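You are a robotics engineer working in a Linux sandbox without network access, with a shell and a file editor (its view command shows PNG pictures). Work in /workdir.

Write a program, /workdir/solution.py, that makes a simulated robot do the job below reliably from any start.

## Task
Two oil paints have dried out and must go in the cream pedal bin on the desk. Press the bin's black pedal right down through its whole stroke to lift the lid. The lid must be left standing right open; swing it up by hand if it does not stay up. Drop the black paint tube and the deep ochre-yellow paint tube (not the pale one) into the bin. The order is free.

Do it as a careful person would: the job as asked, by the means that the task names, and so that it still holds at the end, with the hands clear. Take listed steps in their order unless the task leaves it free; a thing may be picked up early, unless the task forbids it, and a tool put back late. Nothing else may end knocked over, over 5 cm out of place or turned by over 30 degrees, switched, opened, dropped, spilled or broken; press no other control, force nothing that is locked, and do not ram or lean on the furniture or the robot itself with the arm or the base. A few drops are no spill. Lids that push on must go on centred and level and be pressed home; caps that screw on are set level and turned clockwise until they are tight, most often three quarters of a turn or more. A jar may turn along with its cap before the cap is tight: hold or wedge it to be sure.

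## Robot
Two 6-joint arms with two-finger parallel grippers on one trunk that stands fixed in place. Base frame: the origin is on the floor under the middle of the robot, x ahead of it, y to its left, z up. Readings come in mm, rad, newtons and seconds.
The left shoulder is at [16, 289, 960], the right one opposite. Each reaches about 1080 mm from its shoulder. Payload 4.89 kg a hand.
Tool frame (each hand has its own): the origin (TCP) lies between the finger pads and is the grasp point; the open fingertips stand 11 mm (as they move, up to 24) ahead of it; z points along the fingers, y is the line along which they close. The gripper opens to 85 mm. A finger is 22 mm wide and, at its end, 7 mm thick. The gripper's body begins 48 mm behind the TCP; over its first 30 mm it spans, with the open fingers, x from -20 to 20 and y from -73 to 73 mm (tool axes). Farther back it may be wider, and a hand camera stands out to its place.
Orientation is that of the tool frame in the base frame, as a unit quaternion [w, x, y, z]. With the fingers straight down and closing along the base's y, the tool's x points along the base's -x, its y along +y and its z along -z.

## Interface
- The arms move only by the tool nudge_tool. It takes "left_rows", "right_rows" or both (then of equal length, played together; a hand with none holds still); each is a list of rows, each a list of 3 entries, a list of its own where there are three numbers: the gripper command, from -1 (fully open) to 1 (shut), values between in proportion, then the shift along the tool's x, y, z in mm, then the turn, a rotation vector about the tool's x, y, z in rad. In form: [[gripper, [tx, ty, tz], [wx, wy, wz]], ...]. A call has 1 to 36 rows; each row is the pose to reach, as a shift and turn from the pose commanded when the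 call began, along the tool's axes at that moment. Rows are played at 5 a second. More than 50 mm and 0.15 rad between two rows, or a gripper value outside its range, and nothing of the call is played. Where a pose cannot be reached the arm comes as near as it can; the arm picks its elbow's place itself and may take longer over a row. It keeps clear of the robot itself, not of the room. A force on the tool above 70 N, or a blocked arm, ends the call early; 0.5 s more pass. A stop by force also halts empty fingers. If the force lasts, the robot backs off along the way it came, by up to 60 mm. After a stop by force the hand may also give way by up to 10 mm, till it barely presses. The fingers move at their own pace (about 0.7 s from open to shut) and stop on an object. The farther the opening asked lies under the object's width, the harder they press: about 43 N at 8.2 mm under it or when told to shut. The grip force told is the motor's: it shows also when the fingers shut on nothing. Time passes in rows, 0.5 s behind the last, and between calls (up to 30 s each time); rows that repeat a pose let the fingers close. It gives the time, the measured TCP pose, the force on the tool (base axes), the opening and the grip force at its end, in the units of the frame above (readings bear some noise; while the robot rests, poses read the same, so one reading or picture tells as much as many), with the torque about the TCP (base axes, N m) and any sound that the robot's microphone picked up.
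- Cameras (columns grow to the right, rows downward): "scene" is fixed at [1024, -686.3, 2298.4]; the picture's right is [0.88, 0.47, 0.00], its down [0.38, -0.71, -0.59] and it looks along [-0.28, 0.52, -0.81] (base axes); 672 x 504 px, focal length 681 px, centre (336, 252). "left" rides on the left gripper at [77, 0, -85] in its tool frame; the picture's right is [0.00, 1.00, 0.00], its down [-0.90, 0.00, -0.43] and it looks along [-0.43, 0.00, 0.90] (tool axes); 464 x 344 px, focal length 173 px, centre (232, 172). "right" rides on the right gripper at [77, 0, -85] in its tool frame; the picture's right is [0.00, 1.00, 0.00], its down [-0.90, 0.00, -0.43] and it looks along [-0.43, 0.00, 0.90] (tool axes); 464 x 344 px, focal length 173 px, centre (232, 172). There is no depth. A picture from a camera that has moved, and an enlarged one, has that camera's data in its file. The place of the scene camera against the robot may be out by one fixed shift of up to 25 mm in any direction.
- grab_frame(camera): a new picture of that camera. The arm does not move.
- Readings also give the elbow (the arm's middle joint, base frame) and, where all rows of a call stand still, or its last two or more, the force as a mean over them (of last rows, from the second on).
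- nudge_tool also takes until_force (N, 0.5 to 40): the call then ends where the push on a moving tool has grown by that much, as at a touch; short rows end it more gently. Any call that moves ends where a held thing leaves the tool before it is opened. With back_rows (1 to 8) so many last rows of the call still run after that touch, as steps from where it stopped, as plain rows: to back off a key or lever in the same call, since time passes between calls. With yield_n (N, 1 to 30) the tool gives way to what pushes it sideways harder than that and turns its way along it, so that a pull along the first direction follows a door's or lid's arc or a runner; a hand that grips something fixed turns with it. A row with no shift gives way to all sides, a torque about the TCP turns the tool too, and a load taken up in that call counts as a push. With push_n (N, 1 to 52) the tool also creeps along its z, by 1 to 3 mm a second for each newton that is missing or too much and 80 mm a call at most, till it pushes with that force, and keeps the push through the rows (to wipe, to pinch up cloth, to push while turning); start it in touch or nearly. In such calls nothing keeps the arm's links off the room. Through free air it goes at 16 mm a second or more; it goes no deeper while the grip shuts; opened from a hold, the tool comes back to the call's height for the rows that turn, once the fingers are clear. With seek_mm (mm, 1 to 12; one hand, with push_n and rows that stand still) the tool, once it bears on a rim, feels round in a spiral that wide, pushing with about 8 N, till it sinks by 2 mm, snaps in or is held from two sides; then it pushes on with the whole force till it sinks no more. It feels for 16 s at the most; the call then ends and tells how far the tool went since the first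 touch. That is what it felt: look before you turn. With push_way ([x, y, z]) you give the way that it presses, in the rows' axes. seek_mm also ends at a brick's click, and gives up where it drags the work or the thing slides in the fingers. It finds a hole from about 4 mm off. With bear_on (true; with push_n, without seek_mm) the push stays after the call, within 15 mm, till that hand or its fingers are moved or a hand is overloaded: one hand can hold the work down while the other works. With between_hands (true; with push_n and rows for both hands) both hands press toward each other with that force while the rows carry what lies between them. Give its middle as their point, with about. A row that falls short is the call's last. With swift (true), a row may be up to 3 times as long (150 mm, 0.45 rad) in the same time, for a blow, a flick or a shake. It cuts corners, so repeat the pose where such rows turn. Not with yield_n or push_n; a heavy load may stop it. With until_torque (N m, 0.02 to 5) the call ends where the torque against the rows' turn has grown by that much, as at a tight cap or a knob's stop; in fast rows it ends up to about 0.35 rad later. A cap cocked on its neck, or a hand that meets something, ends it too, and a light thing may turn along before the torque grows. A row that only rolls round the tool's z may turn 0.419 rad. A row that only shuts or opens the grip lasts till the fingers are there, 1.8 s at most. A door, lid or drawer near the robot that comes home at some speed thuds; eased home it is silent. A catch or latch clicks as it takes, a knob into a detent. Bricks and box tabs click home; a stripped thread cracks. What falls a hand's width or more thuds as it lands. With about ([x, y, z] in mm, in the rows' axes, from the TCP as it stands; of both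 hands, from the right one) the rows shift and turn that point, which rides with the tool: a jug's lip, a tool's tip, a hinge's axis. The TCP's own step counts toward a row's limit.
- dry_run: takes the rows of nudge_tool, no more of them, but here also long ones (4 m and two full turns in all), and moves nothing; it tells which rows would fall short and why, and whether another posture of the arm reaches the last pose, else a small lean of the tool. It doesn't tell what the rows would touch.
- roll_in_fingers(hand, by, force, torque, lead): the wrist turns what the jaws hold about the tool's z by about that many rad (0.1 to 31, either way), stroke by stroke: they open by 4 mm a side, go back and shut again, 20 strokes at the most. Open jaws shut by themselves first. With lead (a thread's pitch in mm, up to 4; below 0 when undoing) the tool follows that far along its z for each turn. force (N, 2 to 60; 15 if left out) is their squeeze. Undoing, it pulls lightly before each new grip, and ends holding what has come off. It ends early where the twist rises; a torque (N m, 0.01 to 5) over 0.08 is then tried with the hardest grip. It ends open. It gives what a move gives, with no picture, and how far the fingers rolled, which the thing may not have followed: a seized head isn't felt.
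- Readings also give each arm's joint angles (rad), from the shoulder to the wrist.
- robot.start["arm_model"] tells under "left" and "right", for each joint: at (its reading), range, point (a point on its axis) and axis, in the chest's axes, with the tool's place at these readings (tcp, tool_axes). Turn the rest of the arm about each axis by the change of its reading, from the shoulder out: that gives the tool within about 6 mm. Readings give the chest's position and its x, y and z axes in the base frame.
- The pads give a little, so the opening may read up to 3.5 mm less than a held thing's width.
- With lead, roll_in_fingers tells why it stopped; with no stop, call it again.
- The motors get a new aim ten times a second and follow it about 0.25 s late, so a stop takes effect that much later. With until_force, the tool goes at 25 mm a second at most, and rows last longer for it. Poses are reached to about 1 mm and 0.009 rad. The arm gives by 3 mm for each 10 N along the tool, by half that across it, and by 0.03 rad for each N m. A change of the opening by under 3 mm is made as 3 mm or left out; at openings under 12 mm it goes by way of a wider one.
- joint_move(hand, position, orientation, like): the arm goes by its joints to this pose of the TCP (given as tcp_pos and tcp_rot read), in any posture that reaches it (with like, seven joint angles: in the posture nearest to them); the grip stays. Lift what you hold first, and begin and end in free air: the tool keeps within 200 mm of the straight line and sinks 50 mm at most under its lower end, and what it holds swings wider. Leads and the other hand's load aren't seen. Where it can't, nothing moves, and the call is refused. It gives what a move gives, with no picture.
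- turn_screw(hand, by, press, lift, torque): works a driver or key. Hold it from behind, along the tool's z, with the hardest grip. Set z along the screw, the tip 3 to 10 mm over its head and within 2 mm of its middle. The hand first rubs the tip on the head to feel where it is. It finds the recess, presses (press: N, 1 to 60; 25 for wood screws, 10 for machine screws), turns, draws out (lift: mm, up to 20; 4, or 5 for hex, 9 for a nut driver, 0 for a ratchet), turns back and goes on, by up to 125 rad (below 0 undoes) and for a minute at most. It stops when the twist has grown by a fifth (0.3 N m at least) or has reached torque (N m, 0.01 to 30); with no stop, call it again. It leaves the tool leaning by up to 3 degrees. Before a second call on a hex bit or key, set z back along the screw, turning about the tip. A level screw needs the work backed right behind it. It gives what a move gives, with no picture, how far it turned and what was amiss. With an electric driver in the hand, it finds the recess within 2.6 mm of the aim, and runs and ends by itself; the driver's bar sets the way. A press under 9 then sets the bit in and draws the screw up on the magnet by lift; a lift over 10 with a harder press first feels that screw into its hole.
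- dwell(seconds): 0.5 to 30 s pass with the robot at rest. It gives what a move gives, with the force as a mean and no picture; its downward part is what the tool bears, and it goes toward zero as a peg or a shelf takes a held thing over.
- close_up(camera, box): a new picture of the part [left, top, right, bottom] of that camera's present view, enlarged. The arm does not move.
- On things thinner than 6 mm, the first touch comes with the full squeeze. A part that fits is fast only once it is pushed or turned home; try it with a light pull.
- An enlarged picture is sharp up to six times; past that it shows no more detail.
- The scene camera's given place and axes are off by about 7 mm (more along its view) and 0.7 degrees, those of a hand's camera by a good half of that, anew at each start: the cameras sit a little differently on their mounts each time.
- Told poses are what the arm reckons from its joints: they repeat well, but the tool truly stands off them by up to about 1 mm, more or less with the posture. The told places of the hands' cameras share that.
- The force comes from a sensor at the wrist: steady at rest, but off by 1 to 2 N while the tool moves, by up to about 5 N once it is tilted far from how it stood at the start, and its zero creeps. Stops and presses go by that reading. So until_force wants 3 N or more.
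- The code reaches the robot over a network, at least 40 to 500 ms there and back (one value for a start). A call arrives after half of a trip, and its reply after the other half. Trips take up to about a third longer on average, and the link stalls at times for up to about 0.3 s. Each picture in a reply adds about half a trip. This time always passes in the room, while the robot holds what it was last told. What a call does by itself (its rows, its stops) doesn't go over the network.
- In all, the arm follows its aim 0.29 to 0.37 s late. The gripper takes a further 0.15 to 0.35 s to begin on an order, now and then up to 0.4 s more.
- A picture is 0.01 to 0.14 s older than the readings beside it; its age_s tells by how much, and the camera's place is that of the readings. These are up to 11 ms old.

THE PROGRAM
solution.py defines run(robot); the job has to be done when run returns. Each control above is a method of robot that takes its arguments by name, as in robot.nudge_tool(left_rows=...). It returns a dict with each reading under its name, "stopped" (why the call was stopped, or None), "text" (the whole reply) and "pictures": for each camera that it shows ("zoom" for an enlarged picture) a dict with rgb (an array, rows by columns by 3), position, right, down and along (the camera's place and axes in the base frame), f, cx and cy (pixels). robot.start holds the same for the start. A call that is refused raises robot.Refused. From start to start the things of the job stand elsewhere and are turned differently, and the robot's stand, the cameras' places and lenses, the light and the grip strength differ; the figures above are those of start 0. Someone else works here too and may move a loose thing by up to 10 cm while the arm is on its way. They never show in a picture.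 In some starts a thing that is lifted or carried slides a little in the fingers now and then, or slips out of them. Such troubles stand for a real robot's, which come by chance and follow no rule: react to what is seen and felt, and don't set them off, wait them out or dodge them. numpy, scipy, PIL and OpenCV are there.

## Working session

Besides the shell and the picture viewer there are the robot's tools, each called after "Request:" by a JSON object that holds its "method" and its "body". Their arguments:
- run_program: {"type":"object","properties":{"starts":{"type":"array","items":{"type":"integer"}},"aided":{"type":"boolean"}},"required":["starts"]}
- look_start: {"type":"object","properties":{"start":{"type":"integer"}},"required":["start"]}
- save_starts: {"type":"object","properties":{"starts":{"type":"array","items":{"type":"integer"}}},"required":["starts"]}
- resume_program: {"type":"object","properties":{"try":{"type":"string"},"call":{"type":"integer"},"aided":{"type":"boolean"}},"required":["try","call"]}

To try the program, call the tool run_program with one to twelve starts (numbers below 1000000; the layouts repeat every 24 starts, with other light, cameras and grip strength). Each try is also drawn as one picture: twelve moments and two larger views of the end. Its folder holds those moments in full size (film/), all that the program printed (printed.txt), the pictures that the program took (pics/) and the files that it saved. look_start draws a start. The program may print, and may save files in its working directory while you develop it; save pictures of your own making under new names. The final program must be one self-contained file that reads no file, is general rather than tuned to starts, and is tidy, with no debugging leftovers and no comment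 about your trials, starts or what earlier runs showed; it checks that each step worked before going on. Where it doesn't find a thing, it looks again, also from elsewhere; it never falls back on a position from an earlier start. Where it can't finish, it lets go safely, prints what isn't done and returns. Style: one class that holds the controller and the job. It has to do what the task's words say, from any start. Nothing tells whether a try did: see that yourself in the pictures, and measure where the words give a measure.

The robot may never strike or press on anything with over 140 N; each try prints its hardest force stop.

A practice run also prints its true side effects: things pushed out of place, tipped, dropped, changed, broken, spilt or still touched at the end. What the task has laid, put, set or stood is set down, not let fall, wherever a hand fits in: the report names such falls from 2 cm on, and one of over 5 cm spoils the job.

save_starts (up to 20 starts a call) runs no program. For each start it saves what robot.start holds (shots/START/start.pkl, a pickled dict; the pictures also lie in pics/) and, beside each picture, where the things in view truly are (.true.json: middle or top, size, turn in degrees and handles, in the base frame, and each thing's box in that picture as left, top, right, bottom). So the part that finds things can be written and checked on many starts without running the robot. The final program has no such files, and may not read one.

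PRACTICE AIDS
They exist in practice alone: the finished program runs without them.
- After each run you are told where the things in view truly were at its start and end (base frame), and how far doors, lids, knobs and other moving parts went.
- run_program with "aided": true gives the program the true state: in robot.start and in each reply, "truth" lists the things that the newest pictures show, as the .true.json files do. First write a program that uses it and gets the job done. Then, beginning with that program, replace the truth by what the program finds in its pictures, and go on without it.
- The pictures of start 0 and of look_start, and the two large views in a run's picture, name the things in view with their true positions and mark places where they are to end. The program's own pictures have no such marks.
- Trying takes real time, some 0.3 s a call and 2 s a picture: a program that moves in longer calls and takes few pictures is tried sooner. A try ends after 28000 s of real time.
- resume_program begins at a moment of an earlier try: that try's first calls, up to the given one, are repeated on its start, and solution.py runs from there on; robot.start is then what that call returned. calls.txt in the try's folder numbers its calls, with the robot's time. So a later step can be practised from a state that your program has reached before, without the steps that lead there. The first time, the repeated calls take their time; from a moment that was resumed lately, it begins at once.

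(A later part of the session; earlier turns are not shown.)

```bash
cd /workdir; ls; ls dev; wc -l dev/*.py; cat dev/p1_geometry.py
```

```text
dev
pics
runs
shots
solution.py
start0
base.py
common.py
desk.pkl
feas.py
kin0.py
list.py
meas.py
meas2.py
mosaic.png
ov.py
p1_geometry.py
p2_vision.py
p3_plan.py
reg.py
sheet.py
sheet0.png
sheet1.png
sheet2.png
sheet3.png
tv.py
v.png
   30 dev/base.py
   21 dev/common.py
   24 dev/feas.py
   14 dev/kin0.py
   10 dev/list.py
   21 dev/meas.py
   10 dev/meas2.py
   22 dev/ov.py
  208 dev/p1_geometry.py
  209 dev/p2_vision.py
  187 dev/p3_plan.py
   44 dev/reg.py
    9 dev/sheet.py
   23 dev/tv.py
  832 total
"""Open the pedal bin on the desk and drop the black and the ochre paint tube into it.

Lengths are in mm and angles in rad. Places are in the base frame, unless they are said to be in
the tool's frame or in the bin's (x towards the pedal, origin on the floor under its middle).
"""
from collections import namedtuple

import cv2
import numpy as np
from scipy.spatial.transform import Rotation

X, Y, UP = np.eye(3)
HANDS = ("left", "right")
OTHER = {"left": "right", "right": "left"}
MIRROR = {"left": np.array([1, 1, 1]), "right": np.array([1, -1, 1])}

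# The left arm; the right one is its mirror image.
SHOULDER = np.array([60.0, 420.0, 960.0])
UPPER_ARM, FOREARM, WRIST_SIDE, WRIST_AHEAD, HAND_LENGTH = 425.0, 392.0, 134.0, 100.0, 242.0
JOINT_LOW = np.array([-2.8, -1.5, 0.14, -1.0, 0.3, -3.0])
JOINT_HIGH = np.array([2.8, 1.85, 2.75, 4.6, 2.8, 3.0])
JOINT_WEIGHT = np.array([1.0, 1.0, 0.7, 0.5, 0.5, 0.3])
FULL_OPENING = 85.0
HAND_CAMERA = np.array([77.0, 0.0, -85.0])

# Balls that cover the arm: offset to the side, way along upper arm, forearm and wrist; radius.
ARM_BALLS = np.array(
    [[0, 0, 0, 0, 68], [-70, 0, 0, 0, 62], [-148, 0, 0, 0, 68]]
    + [[-138, s, 0, 0, 54] for s in (85, 170, 255, 340)]
    + [[-148, 425, 0, 0, 68], [-75, 425, 0, 0, 62], [-15, 425, 10, 0, 62]]
    + [[-7, 425, s, 0, 47] for s in (85, 145, 205, 265, 325)]
    + [[3, 425, 392, 0, 52], [-65, 425, 392, 0, 44], [-134, 425, 392, -10, 52],
       [-134, 425, 392, 50, 44]], float)
INNER_BALLS = 15
# Balls that cover wrist, gripper body, camera and the box opposite to it, in the tool's frame.
BODY_BALLS = np.array(
    [[0, 0, -252, 52], [0, 0, -200, 45], [0, 0, -160, 44], [0, 0, -120, 43], [0, 0, -82, 42],
     [82, 0, -92, 23], [55, 0, -105, 16], [-47, 0, -87, 29]], float)

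NO_BALLS = np.zeros((0, 4))
MAST_X, MAST_RADIUS = -80.0, 90.0

DESK_Z = 780.0
BIN_RADIUS, RIM_Z = 126.0, 1125.0
WALL_RADIUS, WALL_FOOT, WALL_TOP = 124.0, 804.0, 1115.0
HINGE = np.array([-125.0, 0.0, 1129.0])
LID_RADIUS, LID_DOME, TAB_REACH, TAB_STEP = 125.0, 34.0, 273.0, 3.0
LID_BY_PEDAL, LID_OPEN = np.radians(68), np.radians(94)
PEDAL_TOP, PEDAL_STROKE = np.array([151.0, 0.0, 824.0]), 26.0
TUBE_Z, TUBE_WIDTH, TUBE_OPENING = 789.0, 28.0, 66.0

Bin = namedtuple("Bin", "place turn")
Tube = namedtuple("Tube", "place turn score")
Stroke = namedtuple("Stroke", "cost hand joints")


def unit(v):
    return v / np.linalg.norm(v, axis=-1, keepdims=True)


def dot(a, b):
    return (a * b).sum(-1, keepdims=True)


def heading(turn, rise=0.0):
    """Unit vectors, turned about the vertical from x and raised above the level."""
    turn, rise = np.broadcast_arrays(turn, rise)
    return np.stack([np.cos(turn) * np.cos(rise), np.sin(turn) * np.cos(rise), np.sin(rise)], -1)


def rotation(vector):
    vector = np.asarray(vector, float)
    return Rotation.from_rotvec(vector.reshape(-1, 3)).as_matrix().reshape(vector.shape + (3,))


def apply(axes, v):
    return (axes * np.asarray(v)[..., None, :]).sum(-1)


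def tool_axes(z, roll):
    """Axes of a tool that points along z; with no roll its x points as low as it can."""
    x = unit(z * z[..., 2:] - UP)
    return np.stack([x, np.cross(z, x), z], -1) @ rotation(np.asarray(roll)[..., None] * UP)


def from_bin(pose, points):
    return pose.place + np.asarray(points, float) @ rotation(pose.turn * UP).T


def into_bin(pose, points):
    return (points - pose.place) @ rotation(pose.turn * UP)


def on_lid(angle, out, across=0.0, above=0.0):
    """A point of the lid in the bin's frame: out from the hinge, across, above its underside."""
    angle, out, across, above = np.broadcast_arrays(angle, out, across, above)
    c, s = np.cos(angle), np.sin(angle)
    return HINGE + np.stack([out * c - above * s, across, out * s + above * c], -1)


def tip_reach(opening):
    """How far the fingertips stand ahead of the TCP."""
    return np.sqrt(57.15 ** 2 - (opening / 2 - 5.5) ** 2) - 32.9


def leading_tip(axes, way, opening=0.0):
    """The corner of the fingertips that is foremost along way, from the TCP, in base axes."""
    lean = np.clip(8 * apply(np.swapaxes(axes, -1, -2), way), -1, 1)
    return apply(axes, lean * [11, opening / 2 + 7, 0] + tip_reach(opening) * UP)


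def finger_balls(opening):
    """Balls that cover the linkages (first four) and the fingers, in the tool's frame."""
    half, tip = opening / 2, tip_reach(opening)
    balls = [[0, 40 + half / 4, -58, 25], [0, half + 18, tip - 52, 21],
             [0, half + 4, tip - 28, 13], [0, half + 3, tip - 10, 12]]
    return np.array([[x, s * y, z, r] for x, y, z, r in balls for s in (1, -1)], float)


def forward(hand, joints):
    """TCP, tool axes and the centres of ARM_BALLS at these joint angles."""
    pan, lift, elbow, pitch, swivel, roll = np.moveaxis(np.asarray(joints), -1, 0)[..., None]
    ahead, side = np.cos(pan) * X - np.sin(pan) * Y, np.sin(pan) * X + np.cos(pan) * Y
    upper, fore, wrist = (np.sin(a) * ahead + np.cos(a) * UP
                          for a in (lift, lift + elbow, lift + elbow - pitch + np.pi / 2))
    z = -np.cos(swivel) * side - np.sin(swivel) * np.cross(wrist, side)
    x = np.sin(roll) * np.cross(z, wrist) - np.cos(roll) * wrist
    links = np.stack([side, upper, fore, wrist], -2)
    tcp = SHOULDER + [-WRIST_SIDE, UPPER_ARM, FOREARM, WRIST_AHEAD] @ links + HAND_LENGTH * z
    balls = SHOULDER + ARM_BALLS[:, :4] @ links
    tcp, x, z, balls = (v * MIRROR[hand] for v in (tcp, x, z, balls))
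    return tcp, np.stack([x, np.cross(z, x), z], -1), balls


def inverse(hand, tcp, axes):
    """Joint angles for these poses, with the elbow up; NaN where they are out of reach."""
    tcp, x, z = np.broadcast_arrays(*(v * MIRROR[hand] for v in (tcp, axes[..., 0], axes[..., 2])))
    centre = tcp - HAND_LENGTH * z - SHOULDER
    cx, cy = centre[..., :1], centre[..., 1:2]
    with np.errstate(invalid="ignore", divide="ignore"):
        pan = -np.arctan2(cy, cx) - np.arcsin(WRIST_SIDE / np.hypot(cx, cy))
        ahead, side = np.cos(pan) * X - np.sin(pan) * Y, np.sin(pan) * X + np.cos(pan) * Y
        swivel = np.arccos(-dot(z, side))
        wrist = unit(np.cross(z, side))
        out, high = (dot(centre - WRIST_AHEAD * wrist, v) for v in (ahead, UP))
        elbow = np.arccos((out ** 2 + high ** 2 - UPPER_ARM ** 2 - FOREARM ** 2)
                          / (2 * UPPER_ARM * FOREARM))
        lift = np.arctan2(out, high) - np.arctan2(FOREARM * np.sin(elbow),
                                                  UPPER_ARM + FOREARM * np.cos(elbow))
        pitch = lift + elbow + np.arctan2(wrist[..., 2:], dot(wrist, ahead))
        pitch = (pitch + 1.35) % (2 * np.pi) - 1.35
        roll = np.arctan2(dot(x, np.cross(z, wrist)), -dot(x, wrist))
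    joints = np.concatenate([pan, lift, elbow, pitch, swivel, roll], -1)
    return np.where(within_limits(joints)[..., None], joints, np.nan)


def within_limits(joints):
    return ((joints >= JOINT_LOW) & (joints <= JOINT_HIGH)).all(-1)


def cover(hand, joints, hand_balls):
    """Centres and radii of the balls that cover an arm with its hand."""
    tcp, axes, arm = forward(hand, joints)
    centres = tcp[..., None, :] + hand_balls[:, :3] @ np.swapaxes(axes, -1, -2)
    return np.concatenate([arm, centres], -2), np.concatenate([ARM_BALLS[:, 4], hand_balls[:, 3]])


def ball_distance(points, centres, radii):
    """Distance of points from the nearest of some balls."""
    squares = (dot(points, points) - 2 * points @ np.swapaxes(centres, -1, -2)
               + (centres ** 2).sum(-1)[..., None, :])
    return (np.sqrt(abs(squares)) - radii).min(-1)


def beyond(*excess):
    """Signed distance from a convex solid, given how far each of its bounds is exceeded."""
    outside = np.sqrt(sum(np.maximum(e, 0) ** 2 for e in excess))
    return outside + np.minimum(np.maximum.reduce(excess), 0)


def bin_distance(pose, lid, points):
    """Distances of points from the bin's body, its lid and its pedal."""
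    x, y, z = np.moveaxis(into_bin(pose, points), -1, 0)
    body = beyond(np.hypot(x, y) - BIN_RADIUS, z - RIM_Z)
    pedal = beyond(abs(x - PEDAL_TOP[0]) - 24, abs(y) - 48, z - PEDAL_TOP[2])
    x, z = x - HINGE[0], z - HINGE[2]
    out, above = x * np.cos(lid) + z * np.sin(lid), z * np.cos(lid) - x * np.sin(lid)
    radial = np.hypot(out - LID_RADIUS, y)
    dome = LID_DOME - 20 * np.minimum(radial / LID_RADIUS, 1) ** 4
    disc = beyond(radial - LID_RADIUS, -above, above - dome)
    tab = beyond(abs(out - TAB_REACH + 15) - 15, abs(y) - 38, abs(above - TAB_STEP - 3) - 3)
    return body, np.minimum(disc, tab), pedal


def bare_hand(opening):
    """Balls that cover a hand, without the fingers that are meant to touch something."""
    return np.vstack([BODY_BALLS, finger_balls(opening)[:4]])


def grasp_height(axes):
    """The TCP's height over the desk at which fingers that shut on a tube just clear the desk."""
    return 1.5 - np.minimum(*(leading_tip(axes, -UP, w)[..., 2] for w in (TUBE_WIDTH, TUBE_OPENING)))


def tube_balls(tube, tcp, axes):
    """Balls that cover a tube once it is gripped at this pose, in the tool's frame."""
    middle, axis = (tube.place - tcp) @ axes * [1, 0, 1], unit(heading(tube.turn) @ axes * [1, 0, 1])
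    return np.array([[*(middle + s * axis), 24] for s in (-44, 0, 44)])
```

```bash
cd /workdir; cat dev/p2_vision.py
```

```text
# -------------------------------------------------------------------- pictures

def project(picture, points):
    """Pixel columns and rows of points; far outside the picture for those behind the camera."""
    local = (points - picture["position"]) @ np.array([picture[k] for k in ("right", "down", "along")]).T
    pixels = picture["f"] * local[..., :2] / np.maximum(local[..., 2:], 1) + [picture["cx"], picture["cy"]]
    return np.where(local[..., 2:] > 1, pixels - 0.5, -1e4)


def read(picture, image, points):
    """The values of image at the pixels of points; NaN outside it."""
    pixels = project(picture, points).reshape(-1, 2).astype(np.float32)
    grid = np.resize(pixels, (len(pixels) // 1024 + 1, 1024, 2))
    values = cv2.remap(image, grid, None, cv2.INTER_LINEAR, borderValue=(np.nan,) * 4)
    return values.reshape((-1,) + image.shape[2:])[:len(pixels)].reshape(points.shape[:-1] + image.shape[2:])


def log_colours(picture):
    """The logarithms of a picture's colours, with NaN where the robot hides the view."""
    colours = np.log(picture["rgb"].astype(np.float32) + 10)
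    colours[picture["hidden"]] = np.nan
    return colours


def ball_mask(picture, centres, radii):
    """The pixels that these balls cover."""
    mask = np.zeros(picture["rgb"].shape[:2], np.uint8)
    around = np.linspace(0, 2 * np.pi, 20, endpoint=False)[:, None]
    for centre, radius in zip(centres, radii):
        sight = centre - picture["position"]
        if sight @ picture["along"] > 1.2 * radius:
            first = unit(np.cross(sight, picture["down"]))
            rim = centre + radius * (np.cos(around) * first + np.sin(around) * np.cross(unit(sight), first))
            cv2.fillConvexPoly(mask, project(picture, rim).astype(np.int32), 1)
    return mask > 0


def hull_mask(picture, points):
    """The pixels that the convex hull of these points covers."""
    mask = np.zeros(picture["rgb"].shape[:2], np.uint8)
    pixels = project(picture, points)
    pixels = pixels[(pixels != -1e4).all(-1)]
    if len(pixels) > 2:
        cv2.fillConvexPoly(mask, cv2.convexHull(pixels.astype(np.int32)), 1)
    return mask > 0


def ramp(value, low, high):
    return np.clip((value - low) / (high - low), 0, 1)


def grid(*axes):
    return np.stack(np.meshgrid(*axes, indexing="ij"), -1).reshape(-1, len(axes))


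def span(reach, step):
    return np.arange(-round(reach / step), round(reach / step) + 1) * float(step)


def mean_seen(values, least):
    """The mean of the values that are not NaN, made up with zeros to a share of least."""
    return np.nansum(values, -1) / np.maximum(np.isfinite(values).sum(-1), least * values.shape[-1])


# -------------------------------------------------------------------- finding the bin

def ring_score(picture, light, dark, places, margin):
    """How well bins at these places fit the black rim and foot that border the cream wall."""
    sight = picture["position"] - places
    facing = np.arccos(np.minimum(BIN_RADIUS / np.hypot(sight[:, :1], sight[:, 1:2]), 1))
    turns = np.arctan2(sight[:, 1:2], sight[:, :1]) + facing * np.linspace(-0.9, 0.9, 21)
    wall = places[:, None] + WALL_RADIUS * heading(turns)
    scores = []
    for edge, way in ((WALL_TOP, 1), (WALL_FOOT, -1)):
        black = read(picture, dark, wall + (edge + way * min(margin, 5)) * UP)
        cream = read(picture, light, wall + (edge - way * margin) * UP)
        scores.append(mean_seen(np.tanh(np.maximum(cream - black, 0) / 0.7), 0.6))
    return np.sqrt(scores[0] * scores[1])


def locate_bin(picture, near=None, reach=130, free_height=False):
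    """The place of the bin and a score up to 1; it is sought all over, unless near is given."""
    grey = log_colours(picture)[..., 1].copy()
    if near is None:
        places = grid(np.arange(250, 1200, 9.0), np.arange(-950, 950, 9.0), [0.0])
    else:
        places = near + grid(span(reach, 7), span(reach, 7), [0.0])
    distance = np.linalg.norm(places.mean(0) + RIM_Z * UP - picture["position"])
    size = 2 * max(1, round(6 * picture["f"] / distance)) + 1
    darkest = cv2.erode(grey, np.ones((size, size), np.uint8))
    rough = ring_score(picture, grey, darkest, places, 24)
    smooth = cv2.GaussianBlur(grey, (0, 0), max(0.5, 1.2 * picture["f"] / distance))
    found = []
    for _ in range(4):
        place = places[rough.argmax()]
        rough[np.linalg.norm(places - place, axis=1) < 40] = 0
        sight = unit(picture["position"] - place - (DESK_Z + RIM_Z) / 2 * UP)
        for reach, step, margin in ((21, 3, 6), (4, 1, 3.5)):
            depths = span(3 * reach, 4 * step) if free_height else [0.0]
            trials = place + grid(span(reach, step), span(reach, step), depths) @ [X, Y, sight]
            scores = ring_score(picture, smooth, smooth, trials, margin)
            place = trials[scores.argmax()]
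        found.append((place, scores.max()))
    return max(found, key=lambda item: item[1])


def plate_outline(near, far, half_width, margin):
    """Points (along, across) just inside and just outside the three free sides of a plate."""
    along, across = np.linspace(near, far - 8, 4), np.linspace(-0.75, 0.75, 7) * half_width
    return [np.array([(a, s * (half_width + m)) for a in along for s in (1, -1)]
                     + [(far + m, a) for a in across]) for m in (-margin, margin + 1)]


def behind_bin(picture, place, points):
    """Whether the body of a bin at place hides these points from the camera."""
    way = unit(picture["position"] - points)
    probes = points[..., None, :] + way[..., None, :] * np.arange(10, 420, 15.0)[:, None] - place
    return ((np.hypot(probes[..., 0], probes[..., 1]) < WALL_RADIUS) & (probes[..., 2] < RIM_Z + 20)).any(-1)


def locate_pedal(picture, place, lid_shut=True):
    """The way the bin at place is turned, by its black pedal, tab and hinge; and a score."""
    grey = cv2.GaussianBlur(log_colours(picture)[..., 1], (0, 0), 0.7)
    turns = np.radians(np.arange(-180, 180, 0.5))
    axes = rotation(turns[:, None] * UP)[:, None]
    parts = [[np.column_stack([p, np.full(len(p), 820.0)]) for p in plate_outline(140, 174, 47, 6)]]
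    if lid_shut:
        parts.append([on_lid(0, *p.T, 6) for p in plate_outline(256, TAB_REACH, 37, 5)])
    inside, outside = (place + apply(axes, np.vstack(side)) for side in zip(*parts))
    contrast = np.tanh((read(picture, grey, outside) - read(picture, grey, inside)) / 0.6)
    contrast[behind_bin(picture, place, inside)] = np.nan
    scores = mean_seen(contrast - 0.2, 0.7)
    return turns[scores.argmax()], scores.max()


def lid_scores(picture, pose, angles):
    """How well a lid at each of these angles fits the edges and the black tab in a picture."""
    colours = cv2.GaussianBlur(log_colours(picture), (0, 0), 0.7)
    around = np.linspace(-2.4, 2.4, 48)
    rim = from_bin(pose, on_lid(angles[:, None], LID_RADIUS * (1 + np.cos(around)), LID_RADIUS * np.sin(around)))
    outward = unit(np.cross(np.gradient(rim, axis=1), rim - picture["position"]))
    step = np.linalg.norm(read(picture, colours, rim + 4 * outward) - read(picture, colours, rim - 4 * outward), axis=-1)
    across = np.linspace(-30, 30, 7)
    tab, dome = (read(picture, colours[..., 1].copy(), from_bin(pose, on_lid(angles[:, None], out, across, 6)))
                 for out in (TAB_REACH - 10, TAB_REACH - 75))
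    return mean_seen(np.tanh(step / 0.35), 0.6) + 0.4 * mean_seen(np.tanh((dome - tab) / 0.8), 0.6)


def bin_mask(picture, pose, lid):
    """The pixels that the bin, its lid and its pedal cover."""
    ring = heading(np.linspace(0, 2 * np.pi, 24))
    body = np.vstack([134 * ring + z * UP for z in (DESK_Z, RIM_Z + 10)])
    disc = np.vstack([on_lid(lid, LID_RADIUS + r * ring[:, 0], r * ring[:, 1], above)
                      for r, above in ((132, -4), (110, LID_DOME))])
    tab = on_lid(lid, *grid([240, TAB_REACH + 8], [-45, 45], [-3, 14]).T)
    pedal = grid([120, 182], [-55, 55], [805, 828])
    return np.any([hull_mask(picture, from_bin(pose, part)) for part in (body, disc, tab, pedal)], 0)


# -------------------------------------------------------------------- finding the tubes

def tube_templates(turn, cell):
    """Weights of a tube's colour band, label, cap and surroundings, seen from above."""
    offsets = span(78, cell)
    x, y = np.meshgrid(offsets, offsets, indexing="ij")
    along, across = x * np.cos(turn) + y * np.sin(turn), abs(y * np.cos(turn) - x * np.sin(turn))
    side = across - np.interp(along, [-46, -40, 57], [7, 12.5, 18.5])
    outside = beyond(side, abs(along) - 58)
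    parts = (beyond(side, abs(along + 21.5) - 18), beyond(side, abs(along - 25) - 27),
             beyond(side + 1, abs(along + 52) - 5), abs(outside - 10) - 7)
    weights = [ramp(part, cell / 2, -cell / 2).astype(np.float32) for part in parts]
    return [w / w.sum() for w in weights]


def locate_tubes(picture, colour, middle, reach, cell, turns):
    """Tubes of this colour within reach (x, y) of middle, the likeliest first, scored up to 1."""
    xs, ys = (m + span(r + 80, cell) for m, r in zip(middle, reach))
    places = grid(xs, ys, [TUBE_Z]).reshape(len(xs), len(ys), 3)
    pixels_per_cell = cell * picture["f"] / np.linalg.norm(places.mean((0, 1)) - picture["position"])
    smooth = cv2.GaussianBlur(log_colours(picture), (0, 0), max(0.3, 0.4 * pixels_per_cell))
    top = read(picture, smooth, places)
    seen = np.isfinite(top).all(-1)
    if seen.mean() < 0.02:
        return []
    top[~seen] = np.median(top[seen], axis=0)
    ground = cv2.medianBlur((top * 45).astype(np.uint8), 2 * round(62 / cell) + 1) / np.float32(45)
    red, green, blue = np.moveaxis(top - ground, -1, 0)
    white = ramp(blue - red, 0.05, 0.25) * ramp(green, -0.9, -0.45)
    ochre = ramp(red - blue, 0.3, 0.7) * ramp(red, -0.7, -0.4) * ramp(red - green, 0.6, 0.4)
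    dark = ramp(green, -0.3, -0.85) * ramp(red - blue, 0.5, 0.2)
    bare = ramp(abs(red - blue), 0.35, 0.15) * ramp(abs(green), 0.7, 0.35)
    wood = ramp(ground[..., 0] - ground[..., 2], 0.08, 0.2)
    maps = [ochre if colour == "ochre" else dark, white, ramp(green, -0.2, -0.8), np.where(seen, bare, 0.8)]
    best, best_turn = np.zeros(seen.shape), np.zeros(seen.shape)
    for turn in turns:
        band, label, cap, around = (np.maximum(cv2.filter2D(m.astype(np.float32), -1, w), 0)
                                    for m, w in zip(maps, tube_templates(turn, cell)))
        score = wood * np.sqrt(band * label) * around ** 2 * (0.6 + 0.4 * cap)
        best_turn[score > best] = turn
        best = np.maximum(best, score)
    best[(abs(places[..., :2] - middle[:2]) > reach).any(-1)] = 0
    tubes = []
    for _ in range(3):
        peak = np.unravel_index(best.argmax(), best.shape)
        tubes.append(Tube(places[peak], best_turn[peak], best[peak]))
        best[np.linalg.norm(places - places[peak], axis=-1) < 80] = 0
    return tubes
```

```bash
cd /workdir; cat dev/p3_plan.py; cat dev/feas.py; cat dev/tv.py; cat dev/common.py
```

```text
class PaintDisposal:
    """Plans and makes the moves of both arms, and does the job with them."""

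    def __init__(self, robot):
        self.robot = robot
        self.readings = robot.start
        self.random = np.random.default_rng(0)
        self.opening = dict.fromkeys(HANDS, FULL_OPENING)
        self.load = dict.fromkeys(HANDS, NO_BALLS)
        self.bin = None
        self.lid = 0.0

    # ---------------------------------------------------------------- readings

    def joints(self, hand):
        return np.delete(self.readings[hand + "_joint angles"], 2)

    def pose(self, hand):
        w, x, y, z = self.readings[hand + "_tcp_rot"]
        return np.array(self.readings[hand + "_tcp_pos"]), Rotation.from_quat([x, y, z, w]).as_matrix()

    def hand_balls(self, hand):
        return np.vstack([BODY_BALLS, finger_balls(self.opening[hand]), self.load[hand]])

    # ---------------------------------------------------------------- planning

    def sample(self, count, *ranges):
        return [self.random.uniform(low, high, count) for low, high in ranges]

    def clearance(self, hand, joints, balls=None, lid=None, beside=None, pedal=True):
        """The least gap between an arm and the desk, the bin or the rest of the robot.

        beside lists postures of the other arm to keep clear of, instead of its present one.
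        """
        centres, radii = cover(hand, joints, self.hand_balls(hand) if balls is None else balls)
        gaps = [centres[..., 2] - DESK_Z,
                np.hypot(centres[..., 0] - MAST_X, centres[..., 1]) - MAST_RADIUS]
        if self.bin is not None:
            gaps += bin_distance(self.bin, self.lid if lid is None else lid, centres)[:2 + pedal]
        other = OTHER[hand]
        for posture in [self.joints(other)] if beside is None else beside:
            gaps.append(ball_distance(centres, *cover(other, posture, self.hand_balls(other))) - 25)
        gap = (np.minimum.reduce(gaps) - radii).min(-1)
        outer = slice(len(ARM_BALLS) + 2, None)
        own = ball_distance(centres[..., outer, :], centres[..., :INNER_BALLS, :], radii[:INNER_BALLS])
        return np.minimum(gap, (own - radii[outer]).min(-1))

    def best_stroke(self, hand, tcps, axes, cost, origin=None, least=10, ample=40, **scene):
        """Of many runs of poses (tcps[run, step]), the cheapest that is in reach and clear."""
        joints = inverse(hand, tcps, axes)
        origin = self.joints(hand) if origin is None else origin
        smooth = (abs(np.diff(joints, axis=1)) < 0.9).all((1, 2)) & np.isfinite(joints).all((1, 2))
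        slack = np.minimum(joints - JOINT_LOW, JOINT_HIGH - joints).min(1)
        cost = (cost + 0.25 * np.linalg.norm((joints[:, 0] - origin) * JOINT_WEIGHT, axis=-1)
                + (np.maximum(0.3 - slack, 0) ** 2).sum(-1) * 8)
        order = np.flatnonzero(smooth & np.isfinite(cost))
        order = order[np.argsort(cost[order])]
        best = None
        for start in range(0, len(order), 150):
            batch = order[start:start + 150]
            if best is not None and best.cost < cost[batch[0]]:
                break
            gap = self.clearance(hand, joints[batch], **scene).min(-1)
            total = cost[batch] + 3 * np.maximum(1 - gap / ample, 0) ** 2
            total[gap < least] = np.inf
            if total.min() < (np.inf if best is None else best.cost):
                best = Stroke(total.min(), hand, joints[batch[total.argmin()]])
        return best

    def route(self, hand, goal, toll=None):
        """Joint angles along a short and clear way to goal, or None; toll prices TCP places."""
        start = self.joints(hand)
        low, high = np.minimum(JOINT_LOW, start) - 1e-6, np.maximum(JOINT_HIGH, start) + 1e-6
        ends = self.clearance(hand, np.array([start, goal]))

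        def path(bends, count):
            t = np.linspace(0, 1, count)[:, None]
            return np.clip(start + t * (goal - start) + np.sin(np.pi * t * [1, 2, 3]) @ bends, low, high)

        def price(bends):
            joints = path(bends, 19)
            tcp = forward(hand, joints)[0]
            lack = np.maximum(1 - self.clearance(hand, joints[:, 1:-1]) / 65, 0)
            return (np.linalg.norm(np.diff(joints, axis=1) * JOINT_WEIGHT, axis=-1).sum(-1)
                    + np.linalg.norm(np.diff(tcp, axis=1), axis=-1).sum(-1) / 500
                    + 20 * (lack ** 2).mean(-1) + 6 * lack.max(-1) ** 2
                    + (0 if toll is None else toll(tcp).mean(-1)))

        bends = np.zeros((3, 6))
        if toll is None and self.clearance(hand, path(bends, 60)).min() > min(50, ends.min() - 3):
            return path(bends, 60)
        for boldness in (0.25, 0.5, 0.8):
            bends, spread = np.zeros((3, 6)), boldness / np.array([[1], [2], [4]]) * np.ones(6)
            for _ in range(14):
                trials = bends + spread * self.random.normal(size=(60, 3, 6))
                trials[0] = bends
                elite = trials[np.argsort(price(trials))[:8]]
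                bends, spread = elite.mean(0), 0.5 * spread + 0.5 * elite.std(0)
            if self.clearance(hand, path(bends, 90)).min() > min(20, ends.min() - 5):
                return path(bends, 90)
        return None

    def plan_view(self, hand, target, turn, spread, rises, distances, **scene):
        """A pose in which the hand points at target, from about the direction turn."""
        off, rise, distance, roll = self.sample(1500, (-spread, spread), rises, distances, (-np.pi, np.pi))
        back = heading(turn + off, rise)
        tcps = target + back * distance[:, None]
        cost = 0.5 * (off / spread) ** 2 + (distance - distances[0]) / 300
        return self.best_stroke(hand, tcps[:, None], tool_axes(-back, roll)[:, None], cost,
                                least=45, ample=100, **scene)

    def plan_press(self, hand, beside=None):
        """Poses of the shut hand: clear of the pedal, over it, on it and at the end of its stroke."""
        lean, tilt, roll, across = self.sample(2500, (-1.4, 1.4), (0.3, 1.1), (-np.pi, np.pi), (-20, 20))
        axes = tool_axes(-heading(self.bin.turn + lean, np.pi / 2 - tilt), roll)
        touch = from_bin(self.bin, PEDAL_TOP + 3 * X + across[:, None] * Y) - leading_tip(axes, -UP)
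        tcps = np.stack([touch + 40 * UP - 45 * axes[..., 2], touch + 20 * UP, touch,
                         touch - (PEDAL_STROKE + 8) * UP], 1)
        return self.best_stroke(hand, tcps, axes[:, None], tilt ** 2 + (across / 40) ** 2, least=14,
                                balls=bare_hand(0), lid=0.0, beside=beside, pedal=False)

    def plan_swing(self, hand, by_tab, beside=None):
        """Poses of the shut hand that swing the lid right open, by its tab or by its underside."""
        count = 5000
        off, veer, rise, dip, roll = self.sample(
            count, (-1.1, 1.1), (-0.4, 0.4), (-0.6, 0.5), (-0.3, 0.2), (-np.pi, np.pi))
        if by_tab:
            angles = np.radians([-5, -5, 0, 10, 20, 30, 40, 50, 60, 70, 78, 86, 94])
            out, across, above = np.full(count, TAB_REACH - 11), np.zeros(count), TAB_STEP
            off, rise = 0.7 * off, 0.4 * abs(rise)
            cost = off ** 2
        else:
            angles = np.radians([56, 56, 68, 78, 86, 94])
            (out, across), above = self.sample(count, (100, 228), (-85, 85)), 0.0
            cost = ((228 - out) / 110) ** 2 + (across / 110) ** 2 + 0.6 * (off ** 2 + rise ** 2)
            cost[np.hypot(out - LID_RADIUS, across) > LID_RADIUS - 25] = np.inf
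        share = (angles - angles[0]) / (angles[-1] - angles[0])
        z = heading(self.bin.turn + np.pi + off[:, None] + veer[:, None] * share,
                    rise[:, None] + dip[:, None] * share)
        axes = tool_axes(z, roll[:, None])
        push = heading(self.bin.turn + np.pi, np.pi / 2 - angles)
        spots = on_lid(angles, out[:, None], across[:, None], above)
        tcps = from_bin(self.bin, spots) - leading_tip(axes, push)
        tcps[:, 0] -= z[:, 0] * (60 if by_tab else 15)
        lids = np.maximum(angles, 0 if by_tab else LID_BY_PEDAL)[:, None]
        return self.best_stroke(hand, tcps, axes, cost + veer ** 2 + dip ** 2, balls=bare_hand(0),
                                lid=lids, beside=beside)

    def plan_grasp(self, hand, tube, beside=None):
        """Poses of the open hand: well over a tube, just over it and round it."""
        count = 9000
        grip, skew, pitch, cant = self.sample(count, (-30, 8), (-0.55, 0.55), (-1, 1), (-0.4, 0.4))
        easy = np.where(np.arange(count) < count // 2, 0.3, 1)
        grip, skew, cant = (grip + 12) * easy - 12, skew * easy, cant * easy
        turn = tube.turn + skew + np.pi * self.random.integers(2, size=count)
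        axes = (rotation(turn[:, None] * UP) @ rotation(cant[:, None] * X)
                @ rotation((np.pi + pitch)[:, None] * Y))
        z = axes[..., 2]
        tcp = tube.place + grip[:, None] * heading(tube.turn) - (tip_reach(TUBE_WIDTH) - 11) * z
        tcp[:, 2] = DESK_Z + grasp_height(axes)
        tcps = np.stack([tcp + 60 * UP - 55 * z, tcp + 30 * UP - 10 * z, tcp], 1)
        cost = pitch ** 2 + 5 * skew ** 2 + 10 * cant ** 2 + ((grip + 12) / 25) ** 2
        return self.best_stroke(hand, tcps, axes[:, None], cost, least=8, ample=35,
                                balls=bare_hand(TUBE_OPENING), beside=beside)

    def plan_drop(self, hand, load, origin=None, beside=None):
        """A pose that holds the load low over the bin's mouth, free to fall from the fingers."""
        turn, rise, cant, bearing, radius, height = self.sample(
            6000, (-2, 2), (-np.pi / 2, -0.05), (-0.25, 0.25), (-np.pi, np.pi), (0, 45), (35, 150))
        flip = np.pi * self.random.integers(2, size=len(turn))
        axes = tool_axes(heading(turn, rise), cant + flip)
        middle = self.bin.place + radius[:, None] * heading(bearing) + (RIM_Z + height)[:, None] * UP
        tcps = middle - apply(axes, load[:, :3].mean(0))
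        cost = (radius / 40) ** 2 + height / 120 + 0.3 * (rise + np.pi / 2) ** 2 + 3 * cant ** 2
        balls = np.vstack([BODY_BALLS, finger_balls(TUBE_OPENING), load])
        return self.best_stroke(hand, tcps[:, None], axes[:, None], cost, origin=origin, least=14,
                                balls=balls, beside=beside)

    def plan_rest(self, hand):
        """A pose in which the hand hangs at its own side, away from the work."""
        x, y, z, turn = self.sample(300, (250, 450), (380, 600), (1150, 1300), (-np.pi, np.pi))
        tcps = np.stack([x, y, z], -1) * MIRROR[hand]
        axes = rotation(turn[:, None] * UP) @ rotation(np.pi * Y)
        cost = ((x - 330) ** 2 + (y - 480) ** 2) / 100 ** 2
        return self.best_stroke(hand, tcps[:, None], axes[:, None], cost, least=40, ample=120)
from common import *
import time
exec(open('p1_geometry.py').read()+open('p3_plan.py').read())
class R: pass
def gt(s):
    T=truth(s);c=np.array(T['rag bin']['centre'])*[1,1,0];d=np.array(T['rag bin pedal']['centre'])-c
    return Bin(c,np.arctan2(d[1],d[0])),[Tube(np.array(t['centre']),np.radians(t['yaw']),1) for t in T['tubes']]
f=lambda s:'  -  ' if s is None else '%5.2f'%s.cost
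if __name__=='__main__':
  for s in range(24):
    r=R();r.start=load(s);j=PaintDisposal(r);j.bin,tubes=gt(s);t=time.time()
    o=f'{s:2d} '
    for h in HANDS:
        p=j.plan_press(h,beside=[]);w=j.plan_swing(OTHER[h],False,beside=[] if p is None else p.joints[[0,-1]])
        o+=f'| press {h[0]} {f(p)} push {f(w)} tab {f(j.plan_swing(h,True,beside=[]))} '
    j.lid=LID_OPEN
    for tb in sorted(tubes,key=lambda t:-t.place[1]):
        o+='||'
        for h in HANDS:
            g=j.plan_grasp(h,tb,beside=[]);d=None
            if g:
                tcp,ax,_=forward(h,g.joints[-1]);d=j.plan_drop(h,tube_balls(tb,tcp,ax),g.joints[0],beside=[])
                o+=f' {h[0]} {f(g)} t{np.degrees(np.arccos(-ax[2,2])):2.0f} {f(d)}'
    print(o,'%.1f'%(time.time()-t))
from feas import *
exec(open('p2_vision.py').read())
import sys
def prep(s):
    d=load(s);p=d['pictures']['scene'];m=np.zeros(p['rgb'].shape[:2],bool)
    for h in HANDS:
        c,r=cover(h,np.delete(d[h+'_joint angles'],2),np.vstack([BODY_BALLS,finger_balls(85)]));m|=ball_mask(p,c,r+8)
    p['hidden']=m;return p
if __name__=='__main__':
  for s in range(int(sys.argv[1]),int(sys.argv[2])):
    p=prep(s);B,tubes=gt(s);t=time.time()
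    pl,sc=locate_bin(p,free_height=True);tn,ts=locate_pedal(p,pl);t1=time.time()-t
    o=f'{s:2d} bin {np.round(pl-B.place)} {sc:.2f} turn {np.degrees((tn-B.turn+np.pi)%(2*np.pi)-np.pi):6.1f} {ts:.2f}'
    A=np.radians(np.arange(0,97));ls=lid_scores(p,Bin(pl,B.turn),A);o+=f' lid {ls.argmax()} {ls.max():.2f}/{ls[20:].max():.2f}'
    p['position']=p['position']-(pl-B.place)
    p['hidden']=p['hidden']|bin_mask(p,B,0.)
    tubes=sorted(tubes,key=lambda t:-t.place[1])
    if s%24==9: tubes=tubes
    for c,T in zip(('black','ochre'),tubes):
        r=locate_tubes(p,c,np.array([720,0]),(430,850),4,np.radians(np.arange(0,360,15)))
        e=[np.linalg.norm((x.place-T.place)[:2]) for x in r]
        o+=f' | {c} '+' '.join(f'{x.score:.2f}'+(f'*({ee:.0f},{np.degrees((x.turn-T.turn+np.pi)%(2*np.pi)-np.pi):.0f})' if ee<40 else '') for x,ee in zip(r[:2],e))
    print(o,'%.1f %.1f'%(t1,time.time()-t))
import numpy as np, cv2, pickle, json
def load(s): return pickle.load(open(f'/workdir/shots/{s}/start.pkl','rb'))
def truth(s):
    th=json.load(open(f'/workdir/shots/{s}/pics/000_scene.true.json'))['things']
    T={t['name']:t for t in th if 'tube' not in t['name']}
    T['tubes']=[t for t in th if 'tube' in t['name']]
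    return T
def proj(p,P):
    d=np.asarray(P,float)-p['position']; z=d@p['along']
    return np.stack([p['cx']+p['f']*(d@p['right'])/z,p['cy']+p['f']*(d@p['down'])/z],-1)
def ray(p,u,v):
    return np.asarray(p['along'])+(u-p['cx'])/p['f']*np.asarray(p['right'])+(v-p['cy'])/p['f']*np.asarray(p['down'])
def onz(p,u,v,z):
    r=ray(p,u,v); return p['position']+r*(z-p['position'][2])/r[2]
def loadpic(path):
    p=json.load(open(path+'.json')); p={k:(np.array(v) if isinstance(v,list) else v) for k,v in p.items()}
    p['rgb']=cv2.imread(path+'.png')[...,::-1].copy(); return p
def rect(p,z,x0,x1,y0,y1,res):
    X,Y=np.meshgrid(np.arange(x0,x1,res),np.arange(y0,y1,res))
    uv=proj(p,np.stack([X,Y,np.full(X.shape,z)],-1)).astype(np.float32)-.5
    return cv2.remap(p['rgb'],uv[...,0],uv[...,1],cv2.INTER_LINEAR)
```

```bash
cd /workdir; cat dev/base.py; cat solution.py; ls runs; ls runs/*/pics | head -80; cat dev/sheet.py; nproc; free -g
```

```text
import numpy as np, pickle, time
from scipy.spatial.transform import Rotation as Rot
def quat2R(q): return Rot.from_quat([q[1],q[2],q[3],q[0]]).as_matrix()
def unit(v): v=np.asarray(v,float); return v/np.linalg.norm(v)
def frame(z,x):
    z=unit(z); x=np.asarray(x,float); x=unit(x-z*(x@z)); return np.column_stack([x,np.cross(z,x),z])
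class B:
    def __init__(s,robot):
        s.r=robot; s.last=robot.start; s.g={'left':-1,'right':-1};s.cmd={}
    def pose(s,h): return np.array(s.last[h+'_tcp_pos']),quat2R(s.last[h+'_tcp_rot'])
    def go(s,h,p,R=None,g=None,step=40,hold=0,**kw):
        p0,R0=s.cmd.get(h) or s.pose(h)
        if R is None: R=R0
        if g is not None: s.g[h]=g
        d=R0.T@(np.asarray(p,float)-p0); w=Rot.from_matrix(R0.T@R).as_rotvec()
        n=int(max(1,np.ceil(np.linalg.norm(d)/step),np.ceil(np.linalg.norm(w)/0.13)))
        rows=[[s.g[h],list(d*k/n),list(w*k/n)] for k in range(1,n+1)]
        rows+= [rows[-1]]*hold
        t=time.time()
        s.last=s.r.nudge_tool(**{h+'_rows':rows},**kw)
        p1,_=s.pose(h);s.cmd[h]=None if s.last['stopped'] else (np.asarray(p,float),R)
        print('go',h,np.round(p),'err',np.round(p1-p,1),'F',s.last[h+'_wrist_force'],'stop',s.last['stopped'],'t',s.last['time_s'],list(s.last.get('pictures',{})),round(time.time()-t,1))
        return s.last
    def truth(s):
        t=s.last.get('truth'); 
        if isinstance(t,dict): t=t.get('things',t)
        return t
    def state(s):
        try: print('   ',[(t['name'][-5:],t.get('now'),t['centre']) for t in s.truth() if 'desk' not in t['name']])
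        except Exception as e: print('truth?',e,s.last.get('truth'))
import numpy as np, pickle, time
from scipy.spatial.transform import Rotation as Rot
def quat2R(q): return Rot.from_quat([q[1],q[2],q[3],q[0]]).as_matrix()
def unit(v): v=np.asarray(v,float); return v/np.linalg.norm(v)
def frame(z,x):
    z=unit(z); x=np.asarray(x,float); x=unit(x-z*(x@z)); return np.column_stack([x,np.cross(z,x),z])
class B:
    def __init__(s,robot):
        s.r=robot; s.last=robot.start; s.g={'left':-1,'right':-1};s.cmd={}
    def pose(s,h): return np.array(s.last[h+'_tcp_pos']),quat2R(s.last[h+'_tcp_rot'])
    def go(s,h,p,R=None,g=None,step=40,hold=0,**kw):
        p0,R0=s.cmd.get(h) or s.pose(h)
        if R is None: R=R0
        if g is not None: s.g[h]=g
        d=R0.T@(np.asarray(p,float)-p0); w=Rot.from_matrix(R0.T@R).as_rotvec()
        n=int(max(1,np.ceil(np.linalg.norm(d)/step),np.ceil(np.linalg.norm(w)/0.13)))
        rows=[[s.g[h],list(d*k/n),list(w*k/n)] for k in range(1,n+1)]
        rows+= [rows[-1]]*hold
        t=time.time()
        s.last=s.r.nudge_tool(**{h+'_rows':rows},**kw)
        p1,_=s.pose(h);s.cmd[h]=None if s.last['stopped'] else (np.asarray(p,float),R)
        print('go',h,np.round(p),'err',np.round(p1-p,1),'F',s.last[h+'_wrist_force'],'stop',s.last['stopped'],'t',s.last['time_s'],list(s.last.get('pictures',{})),round(time.time()-t,1))
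        return s.last
    def truth(s):
        t=s.last.get('truth'); 
        if isinstance(t,dict): t=t.get('things',t)
        return t
    def state(s):
        try: print('   ',[(t['name'][-5:],t.get('now'),t['centre']) for t in s.truth() if 'desk' not in t['name']])
        except Exception as e: print('truth?',e,s.last.get('truth'))
def zoom(robot,b,h,P,half):
    p,R=b.pose(h);c=R.T@(np.array(P)-p)-[77,0,-85]
    d=c@[-.43,0,.9];u=232+173.4*c[1]/d;v=172+173.4*(c@[-.9,0,-.43])/d
    u=np.clip(u,half,464-half);v=np.clip(v,half*.74,344-half*.74)
    return robot.close_up(camera=h,box=[int(u-half),int(v-half*.74),int(u+half),int(v+half*.74)])
def run(robot):
    b=B(robot);h='right'
    R=frame([.3,0,-1],[-1,0,0])
    b.go(h,[580,-60,1250],R);zoom(robot,b,h,[680,50,1131],60);zoom(robot,b,h,[680,50,824],40)
    b.go(h,[780,-215,900],frame([.25,-.1,-1],[-1,0,0]));zoom(robot,b,h,[842,-187,792],70);robot.grab_frame(camera=h)
    b.go(h,[620,-150,1170],R)
    az=np.radians(65);R=frame([np.cos(az),np.sin(az),0],[0,0,-1])
    b.go(h,[650,-60,1200],R);zoom(robot,b,h,[680,50,1131],45)
    az=np.radians(20);R=frame([np.cos(az),np.sin(az),0.05],[0,0,-1])
    piv=np.array([935,50,1129])
    def at(th,rho):
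        th=np.radians(th);m=np.array([np.sin(th),0,np.cos(th)]);s=R.T@m
        return piv+rho*np.array([-np.cos(th),0,np.sin(th)])-R@[11*np.sign(s[0]),0,24]
    b.go(h,at(-3,330),R,g=1);robot.grab_frame(camera=h)
    b.go(h,at(-3,262),R,step=15);b.state();robot.grab_frame(camera=h)
    for th,rho in((5,262),(15,262),(20,252),(25,240),(35,200),(50,170),(65,150),(78,150)):
        b.go(h,at(th,rho),R,step=12);b.state()
        if th==15: zoom(robot,b,h,at(th,rho),70)
    b.go(h,at(70,150),R,step=8);b.state()
    b.last=robot.dwell(seconds=1);b.state()
003_start0
004_start0
005_start0
006_start0
runs/003_start0/pics:
000_left.json
000_left.png
000_right.json
000_right.png
000_scene.json
000_scene.png
001_zoom.json
001_zoom.png
002_zoom.json
002_zoom.png
006_zoom.json
006_zoom.png
012_scene.json
012_scene.png

runs/004_start0/pics:
025_zoom.json
025_zoom.png
026_right.json
026_right.png
027_left.json
027_left.png

runs/005_start0/pics:
026_right.json
026_right.png
027_zoom.json
027_zoom.png
029_zoom.json
029_zoom.png
031_zoom.json
031_zoom.png
041_right.json
041_right.png
044_zoom.json
044_zoom.png

runs/006_start0/pics:
000_left.json
000_left.png
000_right.json
000_right.png
000_scene.json
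000_scene.png
002_zoom.json
002_zoom.png
003_zoom.json
003_zoom.png
006_zoom.json
006_zoom.png
007_right.json
007_right.png
011_zoom.json
011_zoom.png
013_right.json
013_right.png
015_right.json
015_right.png
019_zoom.json
019_zoom.png
import sys
from PIL import Image
def sheet(fs,cols=4,out='/workdir/dev/v.png',w=464,h=344):
    im=Image.new('RGB',(w*cols,h*((len(fs)+cols-1)//cols)))
    for i,f in enumerate(fs):
        a=Image.open(f) if isinstance(f,str) else Image.fromarray(f)
        im.paste(a.convert('RGB').resize((w,h),Image.LANCZOS),((i%cols)*w,(i//cols)*h))
    im.save(out)
if __name__=='__main__': sheet(sys.argv[2:],int(sys.argv[1]))
2
               total        used        free      shared  buff/cache   available
Mem:               3           0           3           0           0           3
Swap:              0           0           0
```

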